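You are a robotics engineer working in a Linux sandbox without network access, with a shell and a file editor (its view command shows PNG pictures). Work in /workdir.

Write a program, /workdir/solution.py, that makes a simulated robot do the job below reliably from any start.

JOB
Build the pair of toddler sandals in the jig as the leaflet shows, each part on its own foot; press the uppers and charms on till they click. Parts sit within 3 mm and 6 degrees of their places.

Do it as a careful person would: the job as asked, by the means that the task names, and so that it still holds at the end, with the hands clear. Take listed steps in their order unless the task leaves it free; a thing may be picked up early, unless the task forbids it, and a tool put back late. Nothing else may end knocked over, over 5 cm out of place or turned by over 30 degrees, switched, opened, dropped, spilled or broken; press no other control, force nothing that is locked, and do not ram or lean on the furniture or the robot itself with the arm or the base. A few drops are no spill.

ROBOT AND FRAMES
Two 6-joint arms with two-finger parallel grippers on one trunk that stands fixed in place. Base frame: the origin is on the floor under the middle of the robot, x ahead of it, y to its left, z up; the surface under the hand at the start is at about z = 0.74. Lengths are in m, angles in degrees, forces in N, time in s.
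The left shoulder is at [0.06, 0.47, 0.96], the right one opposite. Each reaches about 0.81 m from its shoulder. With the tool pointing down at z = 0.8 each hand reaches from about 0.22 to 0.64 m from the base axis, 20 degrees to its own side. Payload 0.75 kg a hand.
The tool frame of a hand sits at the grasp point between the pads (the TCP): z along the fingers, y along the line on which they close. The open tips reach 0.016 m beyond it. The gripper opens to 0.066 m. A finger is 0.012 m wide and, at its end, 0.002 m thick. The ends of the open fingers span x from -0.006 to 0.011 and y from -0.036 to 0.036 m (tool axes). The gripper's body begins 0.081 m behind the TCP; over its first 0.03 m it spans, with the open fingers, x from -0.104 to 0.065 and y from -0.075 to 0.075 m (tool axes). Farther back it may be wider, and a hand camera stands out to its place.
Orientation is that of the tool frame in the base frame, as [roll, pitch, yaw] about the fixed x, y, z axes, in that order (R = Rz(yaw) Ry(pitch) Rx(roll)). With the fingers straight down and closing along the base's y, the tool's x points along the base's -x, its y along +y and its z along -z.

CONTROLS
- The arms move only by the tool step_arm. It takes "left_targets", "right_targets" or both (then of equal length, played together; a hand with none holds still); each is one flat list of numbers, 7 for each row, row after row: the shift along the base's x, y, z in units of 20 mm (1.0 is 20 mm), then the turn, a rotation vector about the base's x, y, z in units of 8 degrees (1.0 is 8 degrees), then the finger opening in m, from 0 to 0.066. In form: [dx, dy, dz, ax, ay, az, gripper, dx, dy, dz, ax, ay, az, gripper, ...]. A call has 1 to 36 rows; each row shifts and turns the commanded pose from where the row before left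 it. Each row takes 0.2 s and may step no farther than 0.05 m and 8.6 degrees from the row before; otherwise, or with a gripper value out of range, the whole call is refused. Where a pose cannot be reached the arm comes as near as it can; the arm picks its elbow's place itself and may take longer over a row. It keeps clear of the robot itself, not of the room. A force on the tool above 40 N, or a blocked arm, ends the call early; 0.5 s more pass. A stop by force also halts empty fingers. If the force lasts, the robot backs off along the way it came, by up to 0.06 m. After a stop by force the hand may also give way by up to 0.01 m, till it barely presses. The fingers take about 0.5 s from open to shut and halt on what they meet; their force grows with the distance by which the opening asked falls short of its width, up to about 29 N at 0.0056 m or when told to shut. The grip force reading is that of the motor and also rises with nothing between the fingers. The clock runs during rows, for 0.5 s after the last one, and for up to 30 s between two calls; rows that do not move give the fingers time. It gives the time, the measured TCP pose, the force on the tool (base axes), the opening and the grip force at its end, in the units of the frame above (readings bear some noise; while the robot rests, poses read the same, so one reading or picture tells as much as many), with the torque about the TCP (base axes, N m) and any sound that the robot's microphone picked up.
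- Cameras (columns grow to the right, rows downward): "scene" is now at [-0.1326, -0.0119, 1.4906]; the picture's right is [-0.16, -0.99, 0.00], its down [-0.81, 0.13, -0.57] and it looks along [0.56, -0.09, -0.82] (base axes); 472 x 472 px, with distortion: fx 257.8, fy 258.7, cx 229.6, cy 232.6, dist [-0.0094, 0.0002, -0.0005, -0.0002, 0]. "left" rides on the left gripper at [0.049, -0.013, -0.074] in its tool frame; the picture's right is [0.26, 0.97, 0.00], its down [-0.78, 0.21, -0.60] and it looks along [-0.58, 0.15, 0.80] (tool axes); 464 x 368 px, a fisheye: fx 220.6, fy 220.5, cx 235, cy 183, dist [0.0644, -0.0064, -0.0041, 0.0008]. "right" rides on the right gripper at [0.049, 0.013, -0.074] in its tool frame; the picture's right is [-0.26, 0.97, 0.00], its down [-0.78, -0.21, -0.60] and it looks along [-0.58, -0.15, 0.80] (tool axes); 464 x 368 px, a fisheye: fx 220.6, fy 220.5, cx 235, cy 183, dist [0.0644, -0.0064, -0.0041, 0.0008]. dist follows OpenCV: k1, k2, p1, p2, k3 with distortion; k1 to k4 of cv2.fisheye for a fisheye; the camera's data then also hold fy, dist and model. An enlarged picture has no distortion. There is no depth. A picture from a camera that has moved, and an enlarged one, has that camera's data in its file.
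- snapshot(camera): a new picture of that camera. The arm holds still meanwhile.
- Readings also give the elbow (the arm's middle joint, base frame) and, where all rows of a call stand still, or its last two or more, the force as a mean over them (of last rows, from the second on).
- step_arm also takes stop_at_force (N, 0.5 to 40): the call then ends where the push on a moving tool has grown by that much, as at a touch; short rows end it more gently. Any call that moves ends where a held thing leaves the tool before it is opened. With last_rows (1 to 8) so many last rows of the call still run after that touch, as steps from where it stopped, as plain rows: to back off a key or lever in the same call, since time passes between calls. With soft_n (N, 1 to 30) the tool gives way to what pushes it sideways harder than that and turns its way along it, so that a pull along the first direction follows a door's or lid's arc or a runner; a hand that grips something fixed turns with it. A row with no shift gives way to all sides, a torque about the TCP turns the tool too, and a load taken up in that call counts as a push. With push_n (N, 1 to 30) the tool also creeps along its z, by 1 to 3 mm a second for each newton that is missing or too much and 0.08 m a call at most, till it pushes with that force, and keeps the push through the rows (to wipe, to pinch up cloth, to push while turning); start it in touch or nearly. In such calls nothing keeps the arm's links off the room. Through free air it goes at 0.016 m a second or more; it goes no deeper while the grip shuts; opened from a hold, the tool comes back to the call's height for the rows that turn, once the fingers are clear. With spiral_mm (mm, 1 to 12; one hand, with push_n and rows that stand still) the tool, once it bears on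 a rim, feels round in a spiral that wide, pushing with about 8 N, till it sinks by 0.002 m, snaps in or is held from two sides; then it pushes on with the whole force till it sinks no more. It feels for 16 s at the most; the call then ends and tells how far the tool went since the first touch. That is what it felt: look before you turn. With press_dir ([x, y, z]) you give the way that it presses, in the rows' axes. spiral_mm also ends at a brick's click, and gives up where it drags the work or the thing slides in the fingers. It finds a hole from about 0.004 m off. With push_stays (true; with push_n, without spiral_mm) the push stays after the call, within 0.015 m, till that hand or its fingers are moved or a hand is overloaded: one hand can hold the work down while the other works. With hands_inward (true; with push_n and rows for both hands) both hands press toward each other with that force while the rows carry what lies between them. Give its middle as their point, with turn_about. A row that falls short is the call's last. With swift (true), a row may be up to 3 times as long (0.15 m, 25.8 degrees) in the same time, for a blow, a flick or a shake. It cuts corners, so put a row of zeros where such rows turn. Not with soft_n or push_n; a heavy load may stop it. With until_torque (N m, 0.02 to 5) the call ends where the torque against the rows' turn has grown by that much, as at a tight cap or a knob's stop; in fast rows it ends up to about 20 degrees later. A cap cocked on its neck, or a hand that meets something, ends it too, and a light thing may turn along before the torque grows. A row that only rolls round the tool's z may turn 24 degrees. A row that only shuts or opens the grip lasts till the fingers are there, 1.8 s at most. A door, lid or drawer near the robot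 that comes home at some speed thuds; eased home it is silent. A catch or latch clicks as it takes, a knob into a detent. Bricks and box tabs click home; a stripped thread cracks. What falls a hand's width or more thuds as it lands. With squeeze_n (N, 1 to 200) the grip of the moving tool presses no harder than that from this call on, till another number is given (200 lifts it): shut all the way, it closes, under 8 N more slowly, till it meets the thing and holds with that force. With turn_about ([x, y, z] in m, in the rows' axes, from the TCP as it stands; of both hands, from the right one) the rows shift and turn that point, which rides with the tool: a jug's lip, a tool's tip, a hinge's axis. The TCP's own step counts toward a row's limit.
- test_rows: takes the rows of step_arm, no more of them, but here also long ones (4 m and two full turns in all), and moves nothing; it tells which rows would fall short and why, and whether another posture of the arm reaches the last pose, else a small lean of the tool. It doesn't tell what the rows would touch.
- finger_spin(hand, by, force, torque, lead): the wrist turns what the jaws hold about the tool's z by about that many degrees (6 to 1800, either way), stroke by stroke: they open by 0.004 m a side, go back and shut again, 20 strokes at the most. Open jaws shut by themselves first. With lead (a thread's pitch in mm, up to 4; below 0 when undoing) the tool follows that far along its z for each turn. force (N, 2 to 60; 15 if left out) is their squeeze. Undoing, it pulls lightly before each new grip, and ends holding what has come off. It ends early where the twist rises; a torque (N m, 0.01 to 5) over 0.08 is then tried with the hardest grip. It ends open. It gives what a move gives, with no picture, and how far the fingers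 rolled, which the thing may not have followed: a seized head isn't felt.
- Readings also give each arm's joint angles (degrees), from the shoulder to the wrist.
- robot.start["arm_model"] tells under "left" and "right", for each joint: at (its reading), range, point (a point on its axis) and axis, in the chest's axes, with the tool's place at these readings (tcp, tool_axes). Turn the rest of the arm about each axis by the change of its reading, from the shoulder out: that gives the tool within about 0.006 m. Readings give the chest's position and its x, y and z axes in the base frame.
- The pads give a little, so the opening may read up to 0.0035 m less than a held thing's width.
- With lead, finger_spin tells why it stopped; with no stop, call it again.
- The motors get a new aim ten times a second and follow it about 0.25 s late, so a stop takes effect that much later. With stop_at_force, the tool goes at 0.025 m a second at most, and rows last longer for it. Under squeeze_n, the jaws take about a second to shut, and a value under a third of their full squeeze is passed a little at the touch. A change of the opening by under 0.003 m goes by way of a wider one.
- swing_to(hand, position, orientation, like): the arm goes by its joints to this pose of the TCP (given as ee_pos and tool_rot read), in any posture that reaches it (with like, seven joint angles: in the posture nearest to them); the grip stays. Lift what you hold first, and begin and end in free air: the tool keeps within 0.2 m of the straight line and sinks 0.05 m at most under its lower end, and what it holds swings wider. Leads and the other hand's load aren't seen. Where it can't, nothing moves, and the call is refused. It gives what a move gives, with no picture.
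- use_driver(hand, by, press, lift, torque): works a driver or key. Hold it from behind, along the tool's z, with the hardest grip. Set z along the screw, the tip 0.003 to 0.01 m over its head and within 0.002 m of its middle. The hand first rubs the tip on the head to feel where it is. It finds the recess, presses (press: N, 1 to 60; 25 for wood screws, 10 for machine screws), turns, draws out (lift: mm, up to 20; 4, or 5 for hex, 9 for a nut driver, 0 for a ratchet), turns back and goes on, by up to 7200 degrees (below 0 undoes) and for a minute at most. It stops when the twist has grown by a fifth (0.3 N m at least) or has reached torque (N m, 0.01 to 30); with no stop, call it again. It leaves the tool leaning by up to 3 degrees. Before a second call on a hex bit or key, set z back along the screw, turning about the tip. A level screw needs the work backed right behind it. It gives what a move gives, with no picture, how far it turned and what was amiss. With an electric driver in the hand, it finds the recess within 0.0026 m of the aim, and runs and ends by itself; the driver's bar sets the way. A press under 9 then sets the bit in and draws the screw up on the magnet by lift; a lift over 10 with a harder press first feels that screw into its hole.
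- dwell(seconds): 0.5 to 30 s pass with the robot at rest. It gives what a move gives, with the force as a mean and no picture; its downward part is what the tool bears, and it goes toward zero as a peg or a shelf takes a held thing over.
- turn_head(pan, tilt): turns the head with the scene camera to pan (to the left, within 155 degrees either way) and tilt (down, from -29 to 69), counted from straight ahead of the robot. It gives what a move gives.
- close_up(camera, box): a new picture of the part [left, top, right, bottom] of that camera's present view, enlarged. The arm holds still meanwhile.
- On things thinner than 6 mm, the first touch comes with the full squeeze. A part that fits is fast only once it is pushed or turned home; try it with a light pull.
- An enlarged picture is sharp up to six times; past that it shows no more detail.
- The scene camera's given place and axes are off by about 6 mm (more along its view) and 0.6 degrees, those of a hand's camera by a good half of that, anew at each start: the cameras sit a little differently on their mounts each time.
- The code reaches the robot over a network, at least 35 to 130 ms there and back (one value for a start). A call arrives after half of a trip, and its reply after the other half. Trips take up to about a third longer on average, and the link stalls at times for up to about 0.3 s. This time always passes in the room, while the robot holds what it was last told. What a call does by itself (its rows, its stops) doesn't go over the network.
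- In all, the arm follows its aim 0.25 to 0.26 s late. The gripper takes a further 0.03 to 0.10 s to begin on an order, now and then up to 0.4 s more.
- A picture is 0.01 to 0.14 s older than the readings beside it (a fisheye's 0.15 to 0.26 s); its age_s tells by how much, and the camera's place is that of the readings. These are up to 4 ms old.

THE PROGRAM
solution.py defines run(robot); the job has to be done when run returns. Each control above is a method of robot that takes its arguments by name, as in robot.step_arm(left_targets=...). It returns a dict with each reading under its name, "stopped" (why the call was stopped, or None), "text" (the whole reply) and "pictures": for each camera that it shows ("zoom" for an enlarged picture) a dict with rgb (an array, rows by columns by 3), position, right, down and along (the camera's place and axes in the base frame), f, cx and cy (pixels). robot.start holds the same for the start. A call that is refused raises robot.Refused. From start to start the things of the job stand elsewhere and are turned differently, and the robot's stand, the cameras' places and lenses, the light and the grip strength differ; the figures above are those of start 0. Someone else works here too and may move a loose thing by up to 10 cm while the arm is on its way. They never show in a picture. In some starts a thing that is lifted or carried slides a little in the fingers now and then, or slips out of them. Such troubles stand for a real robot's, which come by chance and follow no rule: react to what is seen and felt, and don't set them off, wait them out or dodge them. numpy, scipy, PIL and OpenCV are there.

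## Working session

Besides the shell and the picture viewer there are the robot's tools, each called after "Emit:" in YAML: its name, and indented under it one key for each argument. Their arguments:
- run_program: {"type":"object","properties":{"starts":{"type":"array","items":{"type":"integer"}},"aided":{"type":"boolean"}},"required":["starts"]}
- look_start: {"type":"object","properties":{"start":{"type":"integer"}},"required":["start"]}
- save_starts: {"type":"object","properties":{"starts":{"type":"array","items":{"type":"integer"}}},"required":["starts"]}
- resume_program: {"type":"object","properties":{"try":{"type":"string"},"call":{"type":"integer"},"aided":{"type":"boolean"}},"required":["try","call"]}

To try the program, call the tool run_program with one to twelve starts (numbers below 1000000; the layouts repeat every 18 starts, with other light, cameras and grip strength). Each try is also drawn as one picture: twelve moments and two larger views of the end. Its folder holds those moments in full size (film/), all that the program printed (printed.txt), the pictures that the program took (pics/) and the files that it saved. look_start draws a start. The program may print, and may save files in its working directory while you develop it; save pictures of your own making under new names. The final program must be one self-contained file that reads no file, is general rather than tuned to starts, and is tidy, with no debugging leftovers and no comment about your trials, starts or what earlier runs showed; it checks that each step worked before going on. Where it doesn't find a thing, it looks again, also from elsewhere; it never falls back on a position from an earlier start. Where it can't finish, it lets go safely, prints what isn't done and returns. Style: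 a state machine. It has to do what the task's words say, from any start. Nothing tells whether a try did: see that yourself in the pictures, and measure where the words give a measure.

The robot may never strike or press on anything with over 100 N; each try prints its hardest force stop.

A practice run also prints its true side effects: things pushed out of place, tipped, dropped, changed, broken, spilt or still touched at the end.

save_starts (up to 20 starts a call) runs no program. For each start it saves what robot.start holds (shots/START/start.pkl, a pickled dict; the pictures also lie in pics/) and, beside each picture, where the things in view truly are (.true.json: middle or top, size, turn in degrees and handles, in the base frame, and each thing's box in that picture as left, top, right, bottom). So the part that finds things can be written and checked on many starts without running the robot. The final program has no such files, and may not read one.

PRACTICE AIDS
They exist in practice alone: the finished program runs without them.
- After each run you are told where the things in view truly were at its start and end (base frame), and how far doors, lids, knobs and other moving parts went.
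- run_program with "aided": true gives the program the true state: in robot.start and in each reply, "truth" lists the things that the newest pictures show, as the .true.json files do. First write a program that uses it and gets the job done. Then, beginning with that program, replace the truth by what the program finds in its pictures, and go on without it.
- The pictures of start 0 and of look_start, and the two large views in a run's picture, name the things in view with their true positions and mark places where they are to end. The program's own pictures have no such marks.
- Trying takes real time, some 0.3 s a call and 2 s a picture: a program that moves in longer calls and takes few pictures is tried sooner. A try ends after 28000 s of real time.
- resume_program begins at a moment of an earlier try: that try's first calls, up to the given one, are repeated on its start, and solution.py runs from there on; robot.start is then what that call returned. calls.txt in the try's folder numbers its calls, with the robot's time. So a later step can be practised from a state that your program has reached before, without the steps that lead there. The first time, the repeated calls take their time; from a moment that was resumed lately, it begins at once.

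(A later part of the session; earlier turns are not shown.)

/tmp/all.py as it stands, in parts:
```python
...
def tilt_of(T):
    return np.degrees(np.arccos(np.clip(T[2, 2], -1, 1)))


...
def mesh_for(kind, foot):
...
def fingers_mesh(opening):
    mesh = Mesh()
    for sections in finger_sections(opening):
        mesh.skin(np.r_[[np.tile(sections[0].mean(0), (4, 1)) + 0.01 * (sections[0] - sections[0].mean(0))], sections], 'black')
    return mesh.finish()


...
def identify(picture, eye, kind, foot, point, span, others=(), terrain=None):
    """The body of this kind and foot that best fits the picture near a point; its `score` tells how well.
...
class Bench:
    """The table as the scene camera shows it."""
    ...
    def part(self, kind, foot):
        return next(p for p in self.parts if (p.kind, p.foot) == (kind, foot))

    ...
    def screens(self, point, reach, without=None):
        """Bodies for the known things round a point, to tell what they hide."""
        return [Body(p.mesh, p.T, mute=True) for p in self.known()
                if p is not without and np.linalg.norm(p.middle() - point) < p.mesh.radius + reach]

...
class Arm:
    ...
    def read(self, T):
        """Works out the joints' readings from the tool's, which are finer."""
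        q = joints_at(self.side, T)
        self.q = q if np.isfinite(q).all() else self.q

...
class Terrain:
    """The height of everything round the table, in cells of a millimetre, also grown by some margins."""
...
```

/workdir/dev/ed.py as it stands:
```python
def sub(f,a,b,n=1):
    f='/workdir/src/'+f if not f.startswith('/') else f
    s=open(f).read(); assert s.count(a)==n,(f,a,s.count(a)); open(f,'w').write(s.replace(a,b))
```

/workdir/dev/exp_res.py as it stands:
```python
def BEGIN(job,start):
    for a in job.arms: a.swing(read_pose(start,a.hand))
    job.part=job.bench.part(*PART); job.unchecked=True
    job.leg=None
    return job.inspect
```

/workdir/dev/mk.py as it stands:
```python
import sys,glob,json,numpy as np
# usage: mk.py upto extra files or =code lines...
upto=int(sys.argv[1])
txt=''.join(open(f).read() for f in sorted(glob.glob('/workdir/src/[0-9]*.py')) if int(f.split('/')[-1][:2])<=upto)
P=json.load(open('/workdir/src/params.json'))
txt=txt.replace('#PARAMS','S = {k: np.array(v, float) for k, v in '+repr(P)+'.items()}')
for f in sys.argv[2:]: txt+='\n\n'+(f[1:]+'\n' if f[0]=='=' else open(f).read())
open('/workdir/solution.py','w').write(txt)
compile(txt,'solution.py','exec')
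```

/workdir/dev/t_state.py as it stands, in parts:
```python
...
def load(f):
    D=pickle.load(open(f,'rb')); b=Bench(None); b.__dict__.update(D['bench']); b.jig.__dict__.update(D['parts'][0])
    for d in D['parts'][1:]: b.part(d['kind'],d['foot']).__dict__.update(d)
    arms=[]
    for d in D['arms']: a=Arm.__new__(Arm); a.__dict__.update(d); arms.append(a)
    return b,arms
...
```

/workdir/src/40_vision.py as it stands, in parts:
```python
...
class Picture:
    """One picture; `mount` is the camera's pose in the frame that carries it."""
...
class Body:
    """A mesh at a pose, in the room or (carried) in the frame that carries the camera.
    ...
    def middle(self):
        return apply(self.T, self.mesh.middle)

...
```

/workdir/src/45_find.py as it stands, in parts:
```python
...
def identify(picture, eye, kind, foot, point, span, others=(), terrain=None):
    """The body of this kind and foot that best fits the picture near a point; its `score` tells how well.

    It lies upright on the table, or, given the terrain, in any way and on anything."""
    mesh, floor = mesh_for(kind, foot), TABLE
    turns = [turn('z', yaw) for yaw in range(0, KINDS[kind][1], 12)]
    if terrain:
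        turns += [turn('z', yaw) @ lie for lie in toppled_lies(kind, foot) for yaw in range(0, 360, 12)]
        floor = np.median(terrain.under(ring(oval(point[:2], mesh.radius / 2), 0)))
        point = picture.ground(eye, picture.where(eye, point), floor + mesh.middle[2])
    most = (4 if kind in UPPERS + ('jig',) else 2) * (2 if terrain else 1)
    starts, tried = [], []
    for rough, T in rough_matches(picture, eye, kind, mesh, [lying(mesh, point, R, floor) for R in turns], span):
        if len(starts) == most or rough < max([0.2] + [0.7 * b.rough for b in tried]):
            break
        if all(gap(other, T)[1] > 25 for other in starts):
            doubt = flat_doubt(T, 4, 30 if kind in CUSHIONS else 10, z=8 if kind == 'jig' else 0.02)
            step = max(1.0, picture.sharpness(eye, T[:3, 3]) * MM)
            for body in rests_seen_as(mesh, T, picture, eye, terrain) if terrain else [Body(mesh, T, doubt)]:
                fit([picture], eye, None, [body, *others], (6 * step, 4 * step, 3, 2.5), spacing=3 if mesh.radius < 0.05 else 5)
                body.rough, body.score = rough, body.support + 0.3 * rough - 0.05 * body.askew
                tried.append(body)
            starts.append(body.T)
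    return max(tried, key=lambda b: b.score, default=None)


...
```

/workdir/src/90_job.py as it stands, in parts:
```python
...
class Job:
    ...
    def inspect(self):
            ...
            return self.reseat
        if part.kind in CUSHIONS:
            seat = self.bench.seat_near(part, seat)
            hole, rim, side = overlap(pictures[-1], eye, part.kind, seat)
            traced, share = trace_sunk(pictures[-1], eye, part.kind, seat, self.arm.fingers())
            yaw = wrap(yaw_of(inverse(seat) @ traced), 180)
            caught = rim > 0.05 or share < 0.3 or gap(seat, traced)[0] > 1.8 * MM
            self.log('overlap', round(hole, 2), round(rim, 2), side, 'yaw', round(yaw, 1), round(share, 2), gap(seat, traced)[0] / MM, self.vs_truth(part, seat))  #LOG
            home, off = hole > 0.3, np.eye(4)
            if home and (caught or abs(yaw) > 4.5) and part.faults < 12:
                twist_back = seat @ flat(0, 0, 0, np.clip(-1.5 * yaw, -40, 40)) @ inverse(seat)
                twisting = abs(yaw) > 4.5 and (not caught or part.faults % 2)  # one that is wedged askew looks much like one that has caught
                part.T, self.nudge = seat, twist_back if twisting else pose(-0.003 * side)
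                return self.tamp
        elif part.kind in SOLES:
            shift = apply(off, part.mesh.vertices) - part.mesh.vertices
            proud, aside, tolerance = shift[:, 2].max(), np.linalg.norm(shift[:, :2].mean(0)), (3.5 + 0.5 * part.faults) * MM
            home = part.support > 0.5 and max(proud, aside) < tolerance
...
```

```bash
cd /workdir; ls runs/*/scouts/*.pkl runs/*/replay/scouts/*.pkl 2>/dev/null | awk -F/ '{print $2}' | uniq -c | tr '\n' ';'; ls dev; grep -n "identify(" src/*.py
cat > dev/t_rescout.py <<'E'
import sys
exec(open('/workdir/dev/lib.py').read())
cv2.setNumThreads(1)
class B(Bench):
    def __init__(s,D):
        Bench.__init__(s,None); s.table,s.leaflet=D['table'],D['leaflet']
        for k,f,st,T in D['known']:
            p=s.jig if k=='jig' else s.part(k,f); p.T,p.state=T,st
for f in sys.argv[1:]:
    D=pickle.load(open(f,'rb')); pic=Picture.__new__(Picture); pic.__dict__.update(D['pic'],_maps={})
    if not hasattr(pic,'raw'): print(f,'no raw',list(D['pic'])); continue
    pic.rgb=np.float32(pic.raw)/255*pic.gain
    b=B(D); mesh=mesh_for(*D['shape']); r=mesh.radius; terr=Terrain(b); out=[]
    for mute in (True,False):
        others=[Body(o.mesh,o.T,mute=mute) for o in b.screens(D['point'],2*r+0.04)]+[Body(fingers_mesh(D['width']),np.eye(4),carried=True,mute=True)]
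        t=time.time(); body=identify(pic,D['eye'],*D['shape'],D['point'],0.01+0.7*r,others,terr)
        out.append('None' if body is None else f"{body.score:.2f} {body.support:.2f}/{body.seen} ask {int(body.askew)} tilt {tilt_of(body.T):.0f} {np.round(body.middle()*1000)} {time.time()-t:.1f}s")
    tr=D['truth']; tr=tr and [ (np.round(np.array(t['centre'])*1000).tolist(),t['tilt']) for t in (tr.get('things',tr) if isinstance(tr,dict) else tr) if D['shape'][0] in t['name'] and np.linalg.norm(np.array(t['centre'])[:2]-D['point'][:2])<0.03+r]
    print(f.split('/')[1],f[-7:-4],D['shape'],'|',' | '.join(out),'|',tr,flush=True)
E
sed -n 30,75p src/40_vision.py; python3 dev/t_rescout.py runs/039_start122/replay/scouts/00[1-4].pkl
```

```text
    154 025_start15;     22 026_start0;      4 026_start1;     21 026_start16;      4 026_start17;     33 027_start18;      6 027_start21;     18 027_start24;     57 027_start34;      1 028_start36;     72 028_start37;      4 030_start35;     23 031_start19;      1 031_start51;     12 032_start19;     28 032_start20;     14 032_start22;     30 032_start27;      1 033_start111;      7 039_start122;base.py
bundle.py
chk.py
chk2.py
chk3.py
data.py
ed.py
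exp1.py
exp10.py
exp2.py
exp3.py
exp4.py
exp5.py
exp6.py
exp7.py
exp8.py
exp9.py
exp_a.py
exp_b.py
exp_c.py
exp_d.py
exp_drop.py
exp_e.py
exp_res.py
final_v1.py
final_v2.py
fingerfit.py
harness.py
lay
lg.sh
lib.py
lk.py
mk.py
mont.py
order.py
params_b2.json
plot.py
replay.py
runbundle.py
runbundle2.py
sab1.py
src_bak1
src_bak10
src_bak11
src_bak12
src_bak13
src_bak14
src_bak2
src_bak3
src_bak4
src_bak5
src_bak6
src_bak7
src_bak8
src_bak9
st.py
survey.py
t_cush.py
t_cush2.py
t_cush3.py
t_fric.py
t_look.py
t_oval.py
t_oval2.py
t_oval3.py
t_oval4.py
t_oval5.py
t_oval6.py
t_oval7.py
t_oval8.py
t_oval9.py
t_plan.py
t_right.py
t_right2.py
t_rim.py
t_rim2.py
t_rim3.py
t_sandal.py
t_slide.py
t_state.py
t_survey.py
t_survey2.py
tidy.py
vc.py
vl.py
vp.py
src/45_find.py:127:def identify(picture, eye, kind, foot, point, span, others=(), terrain=None):
src/60_bench.py:241:        found = {shape: identify(picture, self.eye, *shape, point, span, near) for shape in shapes}
src/90_job.py:113:        found = {p: identify(picture, eye, *p.shape, body.middle(), 0.012, others, terrain) for p in twins}
src/90_job.py:356:            body = identify(picture, eye, *part.shape, point, 0.01 + 0.7 * radius, others, Terrain(bench))
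    return (np.clip(0.5 + (tolerance - np.abs(wrap(h - hue))) / (0.7 * np.minimum(tolerance, 20)), 0, 1)
            * np.clip(0.5 + np.minimum(s - s_low, s_high - s) / 0.12, 0, 1)
            * np.clip(0.5 + np.minimum(v - v_low, v_high - v) / 0.1, 0, 1))


def wood_gain(rgb):
    """Gains that give the table's wood its standard colour, or None where too little wood is in view."""
    pixels = rgb[::3, ::3].reshape(-1, 1, 3).astype(np.float32)
    h, s, v = cv2.cvtColor(pixels, cv2.COLOR_RGB2HSV)[:, 0].T
    woody = (h > 12) & (h < 62) & (s > 0.2) & (s < 0.66) & (v > 60)
    if woody.mean() < 0.06:
        return None
    return WOOD / np.median(pixels[woody & (v >= np.median(v[woody])), 0], axis=0)


class Picture:
    """One picture; `mount` is the camera's pose in the frame that carries it."""

    def __init__(self, data, gain=None):
        self.raw = data['rgb']
        self.size = np.array(self.raw.shape[1::-1])
        self.focal = np.array([data['f'], data.get('fy', data['f'])], float)
        self.centre = np.array([data['cx'], data['cy']], float)
        self.dist = data.get('dist')
        self.fisheye = data.get('model') == 'fisheye'
        axes = np.array([data['right'], data['down'], data['along']], float).T
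        self.stated = pose(data['position'], Rotation.from_matrix(axes).as_matrix())
        self.mount = self.stated
        self.gain = wood_gain(self.raw) if gain is None else gain
        if self.gain is None:
            self.gain = np.ones(3)
        self.rgb = (self.raw * (self.gain / 255)).astype(np.float32)
        self._maps = {}

    def colour_map(self, colour):
        if colour not in self._maps:
            self._maps[colour] = likeness(cv2.cvtColor(self.rgb, cv2.COLOR_RGB2HSV), colour)
        return self._maps[colour]

    def ground(self, eye, pixels, height):
        """Where the rays of some pixels meet a level plane."""
        camera = eye @ self.mount
        rays = self.rays(np.asarray(pixels, float)) @ camera[:3, :3].T
        return camera[:3, 3] + rays * (height - camera[2, 3]) / np.minimum(rays[..., 2:], -1e-3)

    def where(self, eye, points):Traceback (most recent call last):
  File "/workdir/dev/t_rescout.py", line 16, in <module>
    t=time.time(); body=identify(pic,D['eye'],*D['shape'],D['point'],0.01+0.7*r,others,terr)
                        ~~~~~~~~^^^^^^^^^^^^^^^^^^^^^^^^^^^^^^^^^^^^^^^^^^^^^^^^^^^^^^^^^^^^
  File "/tmp/all.py", line 847, in identify
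    for rough, T in rough_matches(picture, eye, kind, mesh, [lying(mesh, point, R, floor) for R in turns], span):
                    ~~~~~~~~~~~~~^^^^^^^^^^^^^^^^^^^^^^^^^^^^^^^^^^^^^^^^^^^^^^^^^^^^^^^^^^^^^^^^^^^^^^^^^^^^^^^
  File "/tmp/all.py", line 766, in rough_matches
    maps = {c: np.pad(cv2.resize(np.float32(picture.colour_map(c)), None, fx=1 / shrink, fy=1 / shrink, interpolation=cv2.INTER_AREA), pad)
                                            ~~~~~~~~~~~~~~~~~~^^^
  File "/tmp/all.py", line 458, in colour_map
    self._maps[colour] = likeness(cv2.cvtColor(self.rgb, cv2.COLOR_RGB2HSV), colour)
                                  ~~~~~~~~~~~~^^^^^^^^^^^^^^^^^^^^^^^^^^^^^
cv2.error: OpenCV(4.12.0) /io/opencv/modules/imgproc/src/color.simd_helpers.hpp:94: error: (-2:Unspecified error) in function 'cv::impl::{anonymous}::CvtHelper<VScn, VDcn, VDepth, sizePolicy>::CvtHelper(cv::InputArray, cv::OutputArray, int) [with VScn = cv::impl::{anonymous}::Set<3, 4>; VDcn = cv::impl::{anonymous}::Set<3>; VDepth = cv::impl::{anonymous}::Set<0, 5>; cv::impl::{anonymous}::SizePolicy sizePolicy = cv::impl::<unnamed>::NONE; cv::InputArray = const cv::_InputArray&; cv::OutputArray = const cv::_OutputArray&]'
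> Unsupported depth of input image:
>     'VDepth::contains(depth)'
> where
>     'depth' is 6 (CV_64F)
```

```bash
cd /workdir; sed -i 's|pic.rgb=np.float32(pic.raw)/255\*pic.gain|pic.rgb=np.float32(pic.raw*(pic.gain/255))|' dev/t_rescout.py; export OMP_NUM_THREADS=1 OPENBLAS_NUM_THREADS=1
python3 dev/t_rescout.py runs/039_start122/replay/scouts/00[1-4].pkl
python3 - <<'E'
import glob,pickle,numpy as np
seen=set(); out=[]
for f in sorted(glob.glob('runs/0[23]*/scouts/*.pkl')):
    try: D=pickle.load(open(f,'rb'))
    except Exception as e: continue
    if 'known' not in D: continue
    key=(f.split('/')[1],D['shape'],tuple(np.round(D['point'][:2]/0.04)))
    if key not in seen: seen.add(key); out.append(f)
print(len(out)); open('/tmp/r/l1','w').write(' '.join(out[::2])); open('/tmp/r/l2','w').write(' '.join(out[1::2]))
E
(timeout 280 python3 dev/t_rescout.py $(cat /tmp/r/l1) > /tmp/r/o1 2>&1 &  timeout 280 python3 dev/t_rescout.py $(cat /tmp/r/l2) > /tmp/r/o2 2>&1; wait); sort /tmp/r/o1 /tmp/r/o2 | cut -c5-220
```

```text
039_start122 001 ('heel cushion', 'L') | 0.28 0.00/0 ask 0 tilt 0 [ 442. -226.  770.] 0.6s | 1.20 0.92/173 ask 0 tilt 0 [ 442. -226.  770.] 2.2s | None
039_start122 002 ('heel cushion', 'L') | 0.27 0.00/0 ask 0 tilt 0 [ 442. -226.  770.] 0.6s | 1.14 0.88/172 ask 0 tilt 0 [ 442. -226.  770.] 2.3s | None
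039_start122 003 ('heel cushion', 'L') | 0.27 0.00/0 ask 0 tilt 0 [ 442. -226.  770.] 0.6s | 1.11 0.84/172 ask 0 tilt 0 [ 442. -226.  770.] 2.4s | None
039_start122 004 ('heel cushion', 'L') | 0.27 0.00/0 ask 0 tilt 0 [ 442. -226.  770.] 0.6s | 1.18 0.93/173 ask 0 tilt 0 [ 442. -226.  770.] 2.3s | None
98
start15 001 ('heel cushion', 'L') | 0.27 0.00/0 ask 0 tilt 0 [ 455. -226.  770.] 0.6s | 0.97 0.71/174 ask 0 tilt 0 [ 455. -226.  770.] 2.9s | [([457.0, -217.0, 762.0], 0)]
start15 013 ('heel cushion', 'L') | 0.13 0.00/0 ask 1 tilt 90 [ 441. -225.  777.] 0.5s | 0.43 0.31/91 ask 1 tilt 97 [ 440. -227.  776.] 2.6s | [([457.0, -217.0, 762.0], 0)]
start15 014 ('heel cushion', 'L') | 0.19 0.00/0 ask 0 tilt 0 [ 448. -120.  770.] 0.9s | 0.59 0.46/72 ask 1 tilt 20 [ 445. -124.  778.] 5.9s | [([456.0, -104.0, 762.0], 0)]
start15 015 ('heel cushion', 'L') | 0.25 0.00/0 ask 0 tilt 0 [ 457. -227.  770.] 0.5s | 0.79 0.54/164 ask 0 tilt 0 [ 458. -227.  770.] 2.7s | [([457.0, -217.0, 762.0], 0)]
start15 016 ('heel cushion', 'L') | 0.17 0.00/0 ask 0 tilt 0 [ 447. -208.  770.] 1.1s | 0.34 0.22/134 ask 1 tilt 7 [ 442. -194.  777.] 6.3s | [([457.0, -217.0, 762.0], 0)]
start15 023 ('heel cushion', 'L') | 0.18 0.00/0 ask 0 tilt 0 [ 447. -208.  770.] 1.1s | 0.44 0.31/137 ask 1 tilt 13 [ 443. -197.  776.] 6.7s | []
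start15 048 ('heel cushion', 'L') | 0.54 0.52/54 ask 1 tilt 85 [ 329. -379.  751.] 0.6s | 0.47 0.45/62 ask 1 tilt 90 [ 330. -379.  751.] 1.9s | []
start0 001 ('heel cup', 'L') | 0.76 0.57/236 ask 1 tilt 96 [ 276. -344.  764.] 0.7s | 0.76 0.57/236 ask 1 tilt 96 [ 276. -344.  764.] 1.2s | [([263.0, -341.0, 764.0], 96)]
start0 002 ('toe cap', 'R') | 0.63 0.42/264 ask 1 tilt 140 [560. 212. 747.] 0.9s | 0.63 0.42/264 ask 1 tilt 140 [560. 212. 747.] 1.0s | [([552.0, 215.0, 750.0], 141)]
start0 019 ('toe cap', 'R') | 0.57 0.37/277 ask 1 tilt 142 [217. 245. 747.] 0.9s | 0.57 0.37/277 ask 1 tilt 142 [217. 245. 747.] 0.8s | [([208.0, 250.0, 750.0], 142)]
start1 001 ('outsole', 'R') | 1.20 1.00/21 ask 0 tilt 0 [513. -65. 765.] 0.3s | 1.19 0.99/84 ask 0 tilt 0 [513. -66. 765.] 1.2s | [([509.0, -70.0, 769.0], 7)]
start1 002 ('heel cup', 'L') | 0.86 0.66/230 ask 1 tilt 97 [388. 202. 767.] 0.6s | 0.86 0.66/230 ask 1 tilt 97 [388. 202. 767.] 1.1s | [([384.0, 198.0, 764.0], 96)]
start1 003 ('toe cap', 'R') | 0.99 0.80/194 ask 1 tilt 91 [388. 288. 760.] 0.7s | 0.99 0.80/194 ask 1 tilt 91 [388. 288. 760.] 1.0s | [([386.0, 285.0, 760.0], 90)]
start1 004 ('toe cap', 'R') | 0.94 0.76/229 ask 1 tilt 91 [361. 314. 760.] 0.8s | 0.94 0.76/229 ask 1 tilt 91 [361. 314. 760.] 1.0s | [([359.0, 311.0, 760.0], 90)]
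start16 001 ('heel cup', 'L') | 0.79 0.60/243 ask 1 tilt 97 [427. 139. 767.] 0.6s | 0.79 0.60/243 ask 1 tilt 97 [427. 139. 767.] 0.8s | [([419.0, 130.0, 764.0], 96)]
start16 007 ('toe cap', 'R') | 0.68 0.47/255 ask 1 tilt 137 [378. 395. 747.] 0.8s | 0.68 0.47/255 ask 1 tilt 137 [378. 395. 747.] 0.9s | [([373.0, 385.0, 749.0], 137)]
start16 016 ('toe cap', 'R') | 0.68 0.47/259 ask 1 tilt 142 [385. 399. 748.] 0.8s | 0.68 0.47/259 ask 1 tilt 142 [385. 399. 748.] 0.9s | [([380.0, 390.0, 750.0], 142)]
start17 001 ('heel cup', 'L') | 0.86 0.78/323 ask 1 tilt 154 [ 334. -199.  754.] 0.5s | 0.86 0.78/323 ask 1 tilt 154 [ 334. -199.  754.] 0.4s | [([338.0, -196.0, 752.0], 153)]
start17 002 ('heel cup', 'L') | 0.84 0.79/306 ask 1 tilt 153 [ 333. -200.  754.] 0.6s | 0.84 0.79/306 ask 1 tilt 153 [ 333. -200.  754.] 0.6s | [([338.0, -196.0, 752.0], 153)]
start17 003 ('heel cup', 'L') | 0.79 0.71/286 ask 1 tilt 155 [ 334. -201.  752.] 0.4s | 0.79 0.71/286 ask 1 tilt 155 [ 334. -201.  752.] 0.4s | [([338.0, -196.0, 752.0], 153)]
start18 001 ('heel cup', 'L') | 0.80 0.76/340 ask 1 tilt 152 [ 347. -310.  758.] 1.6s | 0.81 0.76/355 ask 1 tilt 152 [ 347. -310.  758.] 3.5s | [([344.0, -309.0, 755.0], 152)]
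start18 003 ('heel cup', 'L') | 0.62 0.52/349 ask 1 tilt 156 [ 354. -561.  753.] 0.3s | 0.62 0.52/349 ask 1 tilt 156 [ 354. -561.  753.] 0.3s | [([350.0, -560.0, 752.0], 153)]
start18 004 ('heel cup', 'L') | 0.73 0.63/275 ask 1 tilt 155 [ 353. -562.  751.] 0.3s | 0.73 0.63/275 ask 1 tilt 155 [ 353. -562.  751.] 0.3s | [([350.0, -560.0, 752.0], 153)]
start18 008 ('heel cup', 'L') | 0.24 0.16/95 ask 0 tilt 0 [ 493. -323.  760.] 2.1s | 0.15 0.11/189 ask 1 tilt 157 [ 491. -319.  753.] 6.3s | []
start18 009 ('heel cup', 'L') | 0.66 0.58/283 ask 1 tilt 152 [ 353. -556.  755.] 0.7s | 0.66 0.58/283 ask 1 tilt 152 [ 353. -556.  755.] 0.7s | [([350.0, -560.0, 752.0], 153)]
start18 024 ('strap', 'L') | 0.28 0.25/408 ask 1 tilt 76 [ 347. -560.  759.] 0.8s | 0.28 0.25/408 ask 1 tilt 76 [ 347. -560.  759.] 0.9s | []
start18 025 ('strap', 'L') | 0.37 0.29/228 ask 0 tilt 0 [ 599. -478.  763.] 2.0s | 0.39 0.31/242 ask 0 tilt 0 [ 599. -478.  763.] 2.6s | []
start18 026 ('strap', 'L') | 0.32 0.28/303 ask 1 tilt 80 [ 352. -565.  757.] 0.8s | 0.32 0.28/303 ask 1 tilt 80 [ 352. -565.  757.] 0.8s | []
start18 027 ('strap', 'L') | 0.33 0.28/318 ask 1 tilt 77 [ 353. -563.  761.] 0.8s | 0.32 0.27/315 ask 1 tilt 77 [ 353. -563.  761.] 1.1s | []
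start18 028 ('strap', 'L') | 1.02 0.86/294 ask 1 tilt 101 [366. 254. 754.] 0.8s | 1.02 0.85/307 ask 1 tilt 101 [366. 254. 754.] 1.3s | [([362.0, 255.0, 755.0], 101)]
start18 029 ('toe cap', 'R') | 0.19 0.16/216 ask 1 tilt 86 [ 341. -573.  762.] 0.9s | 0.19 0.16/216 ask 1 tilt 86 [ 341. -573.  762.] 0.9s | []
start18 030 ('toe cap', 'R') | 0.60 0.40/272 ask 1 tilt 137 [337. 382. 748.] 0.8s | 0.60 0.40/272 ask 1 tilt 137 [337. 382. 748.] 1.0s | [([333.0, 383.0, 749.0], 137)]
start21 001 ('heel cup', 'L') | 0.90 0.80/319 ask 1 tilt 154 [ 284. -217.  753.] 0.3s | 0.90 0.80/319 ask 1 tilt 154 [ 284. -217.  753.] 0.3s | [([282.0, -220.0, 752.0], 153)]
start21 002 ('star', 'L') | 1.22 1.00/127 ask 1 tilt 90 [ 397. -207.  750.] 0.4s | 1.22 1.00/127 ask 1 tilt 90 [ 397. -207.  750.] 0.4s | [([395.0, -211.0, 749.0], 90)]
start21 003 ('strap', 'L') | 1.04 0.90/252 ask 1 tilt 89 [343. 325. 752.] 0.9s | 1.05 0.90/255 ask 1 tilt 89 [343. 325. 752.] 1.0s | [([340.0, 321.0, 752.0], 90)]
start21 004 ('strap', 'L') | 0.97 0.82/314 ask 1 tilt 91 [274. 345. 752.] 0.3s | 0.97 0.82/314 ask 1 tilt 91 [274. 345. 752.] 0.3s | [([273.0, 340.0, 752.0], 90)]
start21 005 ('strap', 'L') | 0.94 0.80/290 ask 1 tilt 91 [301. 328. 752.] 0.3s | 0.94 0.80/290 ask 1 tilt 91 [301. 328. 752.] 0.4s | [([299.0, 324.0, 752.0], 90)]
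start21 006 ('strap', 'L') | 1.06 0.92/291 ask 1 tilt 89 [492. 404. 752.] 0.4s | 1.06 0.92/291 ask 1 tilt 89 [492. 404. 752.] 0.4s | [([489.0, 400.0, 752.0], 90)]
start24 001 ('heel cup', 'L') | 0.80 0.74/303 ask 1 tilt 153 [ 397. -210.  754.] 0.3s | 0.80 0.74/303 ask 1 tilt 153 [ 397. -210.  754.] 0.4s | [([388.0, -211.0, 752.0], 153)]
start24 006 ('heel cup', 'L') | 0.80 0.69/334 ask 1 tilt 153 [ 494. -456.  753.] 0.3s | 0.80 0.69/334 ask 1 tilt 153 [ 494. -456.  753.] 0.3s | [([483.0, -457.0, 752.0], 153)]
start24 007 ('heel cup', 'L') | 0.78 0.70/320 ask 1 tilt 153 [ 457. -465.  754.] 0.3s | 0.78 0.70/320 ask 1 tilt 153 [ 457. -465.  754.] 0.3s | [([447.0, -466.0, 752.0], 153)]
start24 008 ('strap', 'L') | 0.64 0.55/244 ask 0 tilt 0 [ 590. -390.  763.] 2.9s | 0.64 0.56/246 ask 0 tilt 0 [ 590. -390.  763.] 5.0s | []
start24 013 ('strap', 'L') | 0.16 0.10/168 ask 1 tilt 76 [582. 276. 771.] 2.8s | 0.19 0.14/44 ask 1 tilt 92 [610. 299. 753.] 5.9s | []
start24 014 ('flower', 'L') | 1.00 0.80/132 ask 1 tilt 91 [436. 226. 749.] 0.5s | 1.00 0.80/132 ask 1 tilt 91 [436. 226. 749.] 0.5s | []
start24 015 ('toe cap', 'R') | 0.25 0.19/128 ask 1 tilt 136 [588. 290. 769.] 3.5s | 0.24 0.17/166 ask 1 tilt 135 [588. 291. 768.] 6.3s | []
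start34 001 ('toe cap', 'R') | 0.71 0.50/244 ask 1 tilt 138 [402. 215. 746.] 0.9s | 0.71 0.50/244 ask 1 tilt 138 [402. 215. 746.] 0.9s | [([394.0, 220.0, 749.0], 137)]
start34 002 ('strap', 'L') | 0.95 0.80/273 ask 1 tilt 91 [258.   5. 752.] 0.5s | 0.94 0.79/287 ask 1 tilt 91 [258.   5. 753.] 0.7s | [([250.0, 11.0, 752.0], 90)]
start34 026 ('heel cup', 'L') | 0.27 0.22/236 ask 1 tilt 83 [ 537. -473.  772.] 1.3s | 0.27 0.22/256 ask 1 tilt 80 [ 536. -473.  773.] 2.2s | [([528.0, -462.0, 753.0], 144)]
start34 027 ('heel cup', 'L') | 0.49 0.46/300 ask 1 tilt 161 [ 531. -463.  749.] 1.3s | 0.49 0.46/300 ask 1 tilt 161 [ 531. -463.  749.] 2.0s | [([528.0, -462.0, 753.0], 144)]
start34 049 ('heel cup', 'L') | 0.57 0.47/259 ask 1 tilt 147 [ 534. -466.  754.] 0.8s | 0.52 0.42/278 ask 1 tilt 147 [ 534. -466.  754.] 1.1s | [([528.0, -462.0, 753.0], 144)]
start36 001 ('outsole', 'R') | 1.22 1.00/21 ask 0 tilt 0 [ 462. -165.  765.] 0.4s | 1.15 0.98/99 ask 1 tilt 2 [ 462. -165.  767.] 1.3s | [([461.0, -166.0, 767.0], 2)]
start37 001 ('heel cushion', 'L') | 0.57 0.54/57 ask 1 tilt 114 [401. 353. 744.] 0.7s | 0.62 0.59/56 ask 1 tilt 113 [401. 354. 744.] 3.9s | [([394.0, 345.0, 744.0], 0)]
start37 004 ('heel cushion', 'L') | 0.28 0.21/14 ask 1 tilt 89 [565. 385. 751.] 0.5s | 0.18 0.11/122 ask 1 tilt 88 [562. 379. 767.] 1.8s | []
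start37 008 ('heel cushion', 'L') | 0.16 0.11/38 ask 1 tilt 90 [349. -77. 751.] 0.6s | 0.21 0.15/87 ask 1 tilt 78 [347. -79. 762.] 2.1s | []
start37 016 ('heel cushion', 'L') | 0.21 0.13/15 ask 1 tilt 91 [565. 384. 751.] 0.5s | 0.28 0.21/34 ask 1 tilt 89 [566. 384. 751.] 1.7s | []
start35 001 ('outsole', 'R') | 0.60 0.36/22 ask 0 tilt 0 [581. -63. 765.] 0.4s | 1.16 0.97/104 ask 1 tilt 2 [573. -64. 767.] 2.2s | [([561.0, -66.0, 767.0], 1)]
start19 001 ('toe cap', 'L') | 0.67 0.46/260 ask 1 tilt 137 [ 459. -268.  746.] 0.8s | 0.67 0.46/260 ask 1 tilt 137 [ 459. -268.  746.] 0.8s | [([455.0, -265.0, 749.0], 139)]
start19 020 ('toe cap', 'L') | 0.64 0.43/267 ask 1 tilt 138 [ 574. -246.  746.] 0.9s | 0.64 0.43/267 ask 1 tilt 138 [ 574. -246.  746.] 0.9s | [([570.0, -244.0, 749.0], 139)]
start51 001 ('toe cap', 'L') | 0.86 0.67/182 ask 1 tilt 92 [ 348. -470.  760.] 0.7s | 0.86 0.67/182 ask 1 tilt 92 [ 348. -470.  760.] 1.1s | [([347.0, -471.0, 760.0], 90)]
start19 001 ('toe cap', 'L') | 0.63 0.42/273 ask 1 tilt 139 [ 356. -266.  746.] 0.8s | 0.63 0.42/273 ask 1 tilt 139 [ 356. -266.  746.] 0.9s | [([353.0, -262.0, 749.0], 139)]
start19 003 ('toe cap', 'R') | 0.66 0.45/270 ask 1 tilt 137 [561. 484. 747.] 0.9s | 0.66 0.45/270 ask 1 tilt 137 [561. 484. 747.] 1.0s | [([560.0, 485.0, 749.0], 137)]
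start19 005 ('strap', 'L') | 0.98 0.83/315 ask 1 tilt 90 [355. 466. 754.] 0.3s | 0.98 0.83/315 ask 1 tilt 90 [355. 466. 754.] 0.4s | [([356.0, 469.0, 752.0], 90)]
start19 006 ('heel cup', 'L') | 0.72 0.52/232 ask 1 tilt 97 [548. 469. 767.] 0.6s | 0.72 0.52/232 ask 1 tilt 97 [548. 469. 767.] 0.8s | [([546.0, 469.0, 764.0], 96)]
start19 007 ('heel cup', 'L') | 0.65 0.46/246 ask 1 tilt 97 [534. 463. 766.] 0.6s | 0.65 0.46/246 ask 1 tilt 97 [534. 463. 766.] 0.9s | [([533.0, 463.0, 764.0], 96)]
start19 008 ('strap', 'R') | 1.05 0.92/265 ask 1 tilt 91 [ 316. -330.  754.] 0.5s | 1.03 0.90/276 ask 1 tilt 91 [ 316. -330.  754.] 0.5s | []
start19 009 ('strap', 'R') | 0.86 0.72/322 ask 1 tilt 150 [ 474. -445.  759.] 1.3s | 0.87 0.74/350 ask 1 tilt 150 [ 474. -445.  759.] 1.7s | []
start19 011 ('heel cup', 'R') | 0.66 0.45/246 ask 1 tilt 93 [452. 483. 769.] 0.6s | 0.66 0.45/246 ask 1 tilt 93 [452. 483. 769.] 0.9s | []
start19 012 ('heel cup', 'R') | 0.74 0.54/242 ask 1 tilt 93 [470. 449. 767.] 0.7s | 0.74 0.54/242 ask 1 tilt 93 [470. 449. 767.] 0.9s | []
start20 001 ('toe cap', 'L') | 0.58 0.38/264 ask 1 tilt 142 [ 370. -358.  747.] 1.6s | 0.59 0.39/264 ask 1 tilt 142 [ 370. -358.  747.] 2.7s | [([360.0, -356.0, 750.0], 141)]
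start20 005 ('toe cap', 'R') | 0.69 0.49/265 ask 1 tilt 137 [475. 283. 748.] 0.9s | 0.69 0.49/265 ask 1 tilt 137 [475. 283. 748.] 1.1s | [([472.0, 282.0, 749.0], 137)]
start20 006 ('toe cap', 'R') | 0.68 0.47/261 ask 1 tilt 137 [355. 148. 747.] 0.8s | 0.68 0.47/261 ask 1 tilt 137 [355. 148. 747.] 1.4s | [([351.0, 150.0, 749.0], 137)]
start20 007 ('strap', 'L') | 1.08 0.93/294 ask 1 tilt 89 [353. 317. 754.] 0.3s | 1.08 0.93/294 ask 1 tilt 89 [353. 317. 754.] 0.3s | [([351.0, 318.0, 752.0], 90)]
start20 008 ('heel cup', 'L') | 0.85 0.77/318 ask 1 tilt 154 [ 357. -424.  752.] 2.5s | 0.85 0.77/318 ask 1 tilt 154 [ 357. -424.  752.] 5.6s | [([347.0, -423.0, 752.0], 153)]
start20 013 ('heel cup', 'L') | 0.60 0.51/359 ask 1 tilt 153 [ 470. -565.  754.] 0.3s | 0.60 0.51/359 ask 1 tilt 153 [ 470. -565.  754.] 0.3s | [([457.0, -565.0, 752.0], 153)]
start20 014 ('heel cup', 'L') | 0.66 0.56/273 ask 1 tilt 154 [ 469. -565.  752.] 0.3s | 0.66 0.56/273 ask 1 tilt 154 [ 469. -565.  752.] 0.3s | [([457.0, -565.0, 752.0], 153)]
start20 018 ('heel cup', 'L') | 0.67 0.59/344 ask 1 tilt 153 [ 468. -568.  753.] 0.3s | 0.67 0.59/344 ask 1 tilt 153 [ 468. -568.  753.] 0.3s | [([456.0, -566.0, 752.0], 153)]
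start20 025 ('heel cup', 'L') | 0.81 0.75/295 ask 1 tilt 154 [ 453. -516.  753.] 0.4s | 0.81 0.75/295 ask 1 tilt 154 [ 453. -516.  753.] 0.5s | [([443.0, -514.0, 752.0], 153)]
start20 026 ('strap', 'R') | 0.92 0.82/282 ask 1 tilt 90 [ 356. -416.  753.] 0.4s | 0.92 0.82/282 ask 1 tilt 90 [ 356. -416.  753.] 0.6s | []
start20 027 ('heel cup', 'R') | 0.73 0.68/314 ask 1 tilt 154 [ 464. -506.  752.] 1.0s | 0.73 0.68/314 ask 1 tilt 154 [ 464. -506.  752.] 2.1s | [([452.0, -505.0, 752.0], 153)]
start20 028 ('heel cup', 'R') | 0.76 0.61/290 ask 1 tilt 92 [352.  35. 761.] 0.7s | 0.76 0.61/290 ask 1 tilt 92 [352.  35. 761.] 1.3s | [([346.0, 34.0, 760.0], 92)]
start22 001 ('toe cap', 'R') | 0.66 0.45/277 ask 1 tilt 137 [362. 109. 748.] 0.8s | 0.66 0.45/277 ask 1 tilt 137 [362. 109. 748.] 1.4s | [([362.0, 111.0, 749.0], 137)]
start22 002 ('toe cap', 'L') | 0.64 0.44/265 ask 1 tilt 141 [335. 127. 748.] 0.9s | 0.64 0.44/265 ask 1 tilt 141 [335. 127. 748.] 2.3s | [([335.0, 129.0, 749.0], 139), ([314.0, 82.0, 757.0], 0)]
start22 004 ('strap', 'R') | 0.96 0.83/285 ask 1 tilt 90 [ 354. -449.  753.] 0.3s | 0.96 0.83/285 ask 1 tilt 90 [ 354. -449.  753.] 0.4s | []
start22 005 ('heel cup', 'R') | 0.74 0.54/256 ask 1 tilt 93 [320. 133. 769.] 0.8s | 0.74 0.54/256 ask 1 tilt 93 [320. 133. 769.] 2.0s | []
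start22 007 ('strap', 'L') | 0.90 0.78/345 ask 1 tilt 87 [313. 229. 753.] 0.3s | 0.90 0.78/345 ask 1 tilt 87 [313. 229. 753.] 0.3s | [([313.0, 231.0, 752.0], 90)]
start22 010 ('heel cup', 'L') | 0.85 0.66/228 ask 1 tilt 97 [ 309. -359.  768.] 0.8s | 0.79 0.60/251 ask 1 tilt 97 [ 309. -359.  768.] 1.2s | [([311.0, -355.0, 764.0], 96)]
start22 013 ('heel cup', 'L') | 0.79 0.60/246 ask 1 tilt 97 [ 345. -341.  767.] 0.6s | 0.79 0.60/246 ask 1 tilt 97 [ 345. -341.  767.] 1.1s | [([347.0, -337.0, 764.0], 96)]
start27 001 ('toe cap', 'R') | 0.65 0.45/270 ask 1 tilt 137 [354. 379. 747.] 0.9s | 0.65 0.45/270 ask 1 tilt 137 [354. 379. 747.] 1.0s | [([348.0, 376.0, 749.0], 137)]
start27 003 ('toe cap', 'L') | 0.68 0.47/277 ask 1 tilt 139 [ 429. -224.  747.] 0.8s | 0.68 0.47/277 ask 1 tilt 139 [ 429. -224.  747.] 1.6s | [([423.0, -227.0, 749.0], 139)]
start27 005 ('strap', 'R') | 1.05 0.91/310 ask 1 tilt 88 [ 384. -211.  752.] 0.4s | 1.05 0.91/310 ask 1 tilt 88 [ 384. -211.  752.] 0.5s | []
start27 006 ('heel cup', 'R') | 0.62 0.52/351 ask 1 tilt 159 [340.  91. 752.] 0.3s | 0.62 0.52/351 ask 1 tilt 159 [340.  91. 752.] 0.3s | []
start27 009 ('heel cup', 'R') | 0.65 0.55/401 ask 1 tilt 153 [338.  90. 754.] 0.3s | 0.65 0.55/401 ask 1 tilt 153 [338.  90. 754.] 0.4s | []
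start27 020 ('heel cup', 'R') | 0.37 0.34/202 ask 1 tilt 5 [ 381. -104.  781.] 2.3s | 0.35 0.31/204 ask 1 tilt 5 [ 379. -103.  780.] 6.3s | [([346.0, -83.0, 760.0], 0)]
start27 021 ('heel cup', 'R') | 0.30 0.24/233 ask 1 tilt 6 [367. -91. 773.] 2.6s | 0.29 0.22/235 ask 1 tilt 6 [367. -92. 773.] 5.8s | [([346.0, -83.0, 760.0], 0)]
start27 023 ('heel cup', 'R') | 0.74 0.65/345 ask 1 tilt 153 [345. 386. 754.] 1.9s | 0.74 0.65/345 ask 1 tilt 153 [345. 386. 754.] 4.3s | []
start27 027 ('strap', 'L') | 1.07 0.92/286 ask 1 tilt 89 [356. 251. 753.] 0.3s | 1.07 0.92/286 ask 1 tilt 89 [356. 251. 753.] 0.4s | [([351.0, 249.0, 752.0], 90)]
start27 028 ('flower', 'L') | 0.94 0.80/131 ask 1 tilt 91 [359. 105. 748.] 0.6s | 0.94 0.80/131 ask 1 tilt 91 [359. 105. 748.] 0.6s | []
start27 029 ('heel cup', 'L') | 0.82 0.63/239 ask 1 tilt 97 [385. 254. 767.] 0.6s | 0.82 0.63/239 ask 1 tilt 97 [385. 254. 767.] 1.4s | [([379.0, 252.0, 764.0], 96)]
```

```bash
cd /workdir; python3 - <<'E'
exec(open('/workdir/dev/ed.py').read())
sub('45_find.py',"""    if terrain:
        turns += [""","""    if terrain:
        others = [Body(b.mesh, b.T, carried=b.carried, mute=b.carried) for b in others]  # its whole outline may lie against them
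        turns += [""")
sub('90_job.py',"""            home, off = hole > 0.3, np.eye(4)
""","""            home, off = hole > min(0.4 + 0.05 * part.faults, 0.8), np.eye(4)  # one that stays far off its hole is taken up anew
""")
E
ls runs/039_start122/replay/states/; python3 dev/mk.py 99 dev/harness.py dev/exp_res.py "=RESTORE='/workdir/runs/039_start122/replay/states/0338.pkl'; PART=('heel cushion','R'); STOP_AFTER=('heel cushion','R'); LIMIT=1100"
```

```text
0078.pkl
0127.pkl
0152.pkl
0182.pkl
0205.pkl
0246.pkl
0284.pkl
0318.pkl
0338.pkl
0348.pkl
0361.pkl
0372.pkl
```

Emit:
resume_program:
  try: "039_start122"
  call: 299
  aided: true

```text
start 122: the program ran to its end; ended at 625 s after 39 calls; force stops 0; side effects: none; picture: runs/040_start122/film.png
truly, at the start (base frame, m): left outsole middle [0.522, 0.004, 0.755], turned -88.0 degrees; left midsole middle [0.524, -0.442, 0.744], turned -77.0 degrees; left footbed middle [0.632, 0.294, 0.744], turned -38.0 degrees; heel cushion middle [0.328, -0.101, 0.744], turned -145.0 degrees; ball cushion middle [0.347, -0.158, 0.744], turned -103.0 degrees; right outsole middle [0.713, -0.511, 0.755], turned 49.0 degrees; right midsole middle [0.463, 0.127, 0.744], turned -91.0 degrees; right footbed middle [0.528, -0.339, 0.744], turned -88.0 degrees; heel cushion middle [0.375, -0.002, 0.744], turned -154.0 degrees; ball cushion middle [0.381, -0.322, 0.744], turned -12.0 degrees; left toe cap middle [0.373, -0.393, 0.757], turned -96.0 degrees; clover charm middle [0.395, -0.659, 0.744], turned 87.0 degrees; left instep strap middle [0.506, 0.264, 0.762], turned 150.0 degrees; star charm middle [0.35, 0.192, 0.744], turned -169.0 degrees; left heel cup middle [0.374, -0.524, 0.76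], turned -113.0 degrees; right toe cap middle [0.329, 0.287, 0.757], turned 63.0 degrees
truly, at the end (base frame, m): left outsole middle [0.509, -0.104, 0.765], turned -90.0 degrees; left midsole middle [0.509, -0.103, 0.762], turned -90.0 degrees; left footbed middle [0.632, 0.294, 0.744], turned -38.0 degrees; heel cushion middle [0.458, -0.216, 0.762], turned -89.0 degrees; ball cushion middle [0.539, -0.104, 0.762], turned 91.0 degrees; right outsole middle [0.511, -0.216, 0.765], turned -90.0 degrees; right midsole middle [0.51, -0.216, 0.762], turned -90.0 degrees; right footbed middle [0.528, -0.339, 0.744], turned -88.0 degrees; heel cushion middle [0.458, -0.104, 0.762], turned -89.0 degrees; ball cushion middle [0.539, -0.217, 0.762], turned 90.0 degrees; left toe cap middle [0.373, -0.393, 0.757], turned -96.0 degrees; clover charm middle [0.395, -0.659, 0.744], turned 87.0 degrees; left instep strap middle [0.506, 0.264, 0.762], turned 150.0 degrees; star charm middle [0.35, 0.192, 0.744], turned -169.0 degrees; left heel cup middle [0.374, -0.524, 0.76], turned -113.0 degrees; right toe cap middle [0.329, 0.287, 0.757], turned 63.0 degrees
not done: left footbed, right footbed, left toe cap, right toe cap, left heel cup, right heel cup, left strap, right strap, left clover, left star, right flower, right heart
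```

```bash
cd /workdir; grep -v "trace\|settle\|refresh" runs/040_start122/log.txt | cut -c1-200; python3 dev/tidy.py; cp solution.py dev/final_v3.py; cp -r src dev/src_bak15; diff dev/final_v2.py solution.py; python3 -c "import solution"
```

```text
RESTORE /workdir/runs/039_start122/replay/states/0338.pkl 1.051689847231636
[343 549s 17r] look#51 right blur 2.6 d [ 0.04 -0.17  1.43 -0.3   0.04 -0.13] Ljig:0.67/454 Louts:0.15/59 Routs:0.78/54 Lmids:0.96/118 Rmids:0.75/583 Lball:0.83/12 Rball:0.92/13 Lheel:0.59/17 Rfoot:0.
      focus 0.03/60 moved [-0.1   0.27  0.04 -0.26 -0.1   0.07] true-est [-14.49  -3.22   8.13] yaw -3.2 tilt 0
[343 549s 17r] INSPECT right heel cushion placed [0. 0. 0. 0. 0. 0.] 0.03 False 0
      sandal R 0.92 121 aside 1.0 proud 1.8 yaw 0.4
[343 549s 17r] overlap 0.33 0.29 [-0.92 -0.4  -0.  ] yaw -4.1 0.34 0.20443976153515242 true-est [-14.84  -2.61   8.16] yaw -3.3 tilt 0
[343 549s 17r] SCOUT right heel cushion [ 0.46 -0.22  0.76] 1
[345 554s 25r] look#52 right blur 2.7 d [-0.37 -0.13  0.15 -0.18  0.17 -0.07] Ljig:0.79/266 Louts:0.20/56 Routs:0.29/14 Lmids:0.96/119 Rmids:0.94/136 Lball:0.92/12 Rball:0.79/14 Lheel:0.72/18 Rfoot:0.
[346 554s 30r] scouted [ 0.44 -0.23  0.74] (np.float64(1.24), np.float64(0.96), np.False_, 0, array([ 0.45, -0.22,  0.77])) true-est [-0.45  2.95  0.19] yaw 4.2 tilt 0
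[346 554s 30r] CHOOSE right heel cushion [('right', 28, 0.7, [0.45, -0.22], 25), ('right', 28, 0.7, [0.46, -0.22], 25)]
[349 562s 48r] examine right heel cushion {'right heel cushion': (np.float64(1.24), np.False_, 0)} [ 0.36 -0.2   0.   -0.    0.    4.65]
[349 562s 50r] look#53 right blur 2.3 d [-0.28 -0.6   0.96 -0.25  0.11  0.1 ] Ljig:0.56/372 Louts:0.73/83 Routs:0.86/65 Lmids:0.97/160 Rmids:0.92/364 Lball:0.91/22 Lheel:0.68/19 Rfoot:0.85/89 Rheel:0.
      focus 0.97/172 moved [ 0.19  0.96  0.    0.   -0.   -0.77] true-est [0.25 2.38 0.19] yaw 0.3 tilt 0
[352 571s 67r] look#54 right blur 1.4 d [ 0.35 -0.03 -0.02  0.03 -0.    0.07] Ljig:0.69/363 Louts:0.97/74 Routs:0.86/73 Lmids:1.00/79 Rmids:0.91/386 Lball:0.81/16 Rfoot:0.76/117 Rheel:0.68/102
      focus 0.99/180 moved [-0.07  0.17  0.    0.   -0.   -0.11] true-est [0.43 2.44 0.19] yaw 0.4 tilt 0
[354 577s 72r] at grasp -0.2 [-0.46 -0.48 -0.05  0.05 -0.09 -0.07] [ 0.4 -0.4  0.3]
[356 580s 78r] gripped 0.0238 0.0246 24.5
[360 585s 95r] look#55 right blur 1.4 d [ 0.48 -0.35 -0.6  -0.19 -0.19  0.  ] Ljig:0.80/573 Louts:0.78/87 Routs:0.71/28 Lmids:0.97/173 Rmids:0.93/150 Lball:0.91/23 Lheel:0.63/19 Rfoot:0.85/92 Rheel:0.
      held 0.95/149 moved [-0.95 -0.2  -0.   -0.    0.   -0.7 ] true-est [-0.08  2.53 -1.06] yaw 1.0 tilt 0
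[363 590s 109r] look#56 right blur 1.3 d [-0.25  0.23  0.09 -0.04 -0.04  0.05] Ljig:0.64/385 Louts:0.96/77 Routs:0.89/65 Lmids:1.00/83 Rmids:0.78/369 Lball:0.89/18 Rfoot:0.61/107 Rheel:0.68/94
      held 0.93/149 moved [ 0.12  0.15  0.01  0.    0.   -0.08] true-est [0.48 3.09 0.18] yaw 0.5 tilt 0
[368 608s 149r] wiggled [-0.31 -0.25 -3.01] [-1.5 -1.1  4.9] False
[369 610s 155r] probed [ 0.28  0.37 -2.52] [0.8 0.  2.4] False
[370 612s 161r] lowered [0.38 0.48 0.18] [ 2.1  0.6 -0.2]
[372 612s 169r] look#57 right blur 1.0 d [-0.22  0.01  0.19  0.01 -0.03  0.09] Ljig:0.68/342 Louts:1.00/76 Routs:0.88/73 Lmids:1.00/73 Rmids:0.73/441 Lball:0.94/16 Rfoot:0.66/96 Rheel:0.70/93
      held 0.93/150 moved [-0.05  0.05  0.01 -0.    0.    1.15] true-est [0.04 3.09 0.03] yaw -0.4 tilt 0
[372 612s 169r] SQUARE -1.2487103918760214 [-0.59  0.32 -0.31]
[376 618s 183r] look#58 right blur 1.3 d [-0.22 -0.35  0.7  -0.19  0.11 -0.04] Ljig:0.62/354 Louts:0.82/72 Routs:0.88/50 Lmids:0.96/175 Rmids:0.94/549 Lball:0.96/23 Lheel:0.50/18 Rfoot:0.85/110 Rheel:
      focus 0.92/172 moved [ 0.56  0.14  1.    0.23  0.98 -0.78] true-est [-0.47  2.78 -0.86] yaw 1.7 tilt 0
[376 618s 183r] INSPECT right heel cushion placed [ 0.56  0.14  1.    0.23  0.98 -0.78] 0.92 False 0
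      sandal R 0.96 80 aside 0.9 proud 1.4 yaw -0.1
[376 618s 183r] overlap 1.0 0.0 [0. 0. 0.] yaw -0.1 0.86 0.7787226165749433 true-est [-0.71  3.41  0.13] yaw 0.7 tilt 0
not done: left footbed, right footbed, left toe cap, right toe cap, left heel cup, right heel cup, left strap, right strap, left clover, left star, right flower, right heart
unused ['_']
unused local search {'pixels'}
lines 2775 longest 153 over 130: 26 prints 2
908a909
>         others = [Body(b.mesh, b.T, carried=b.carried, mute=b.carried) for b in others]  # its whole outline may lie against them
2650c2651
<             home, off = hole > 0.3, np.eye(4)
---
>             home, off = hole > min(0.4 + 0.05 * part.faults, 0.8), np.eye(4)  # one that stays far off its hole is taken up anew
```

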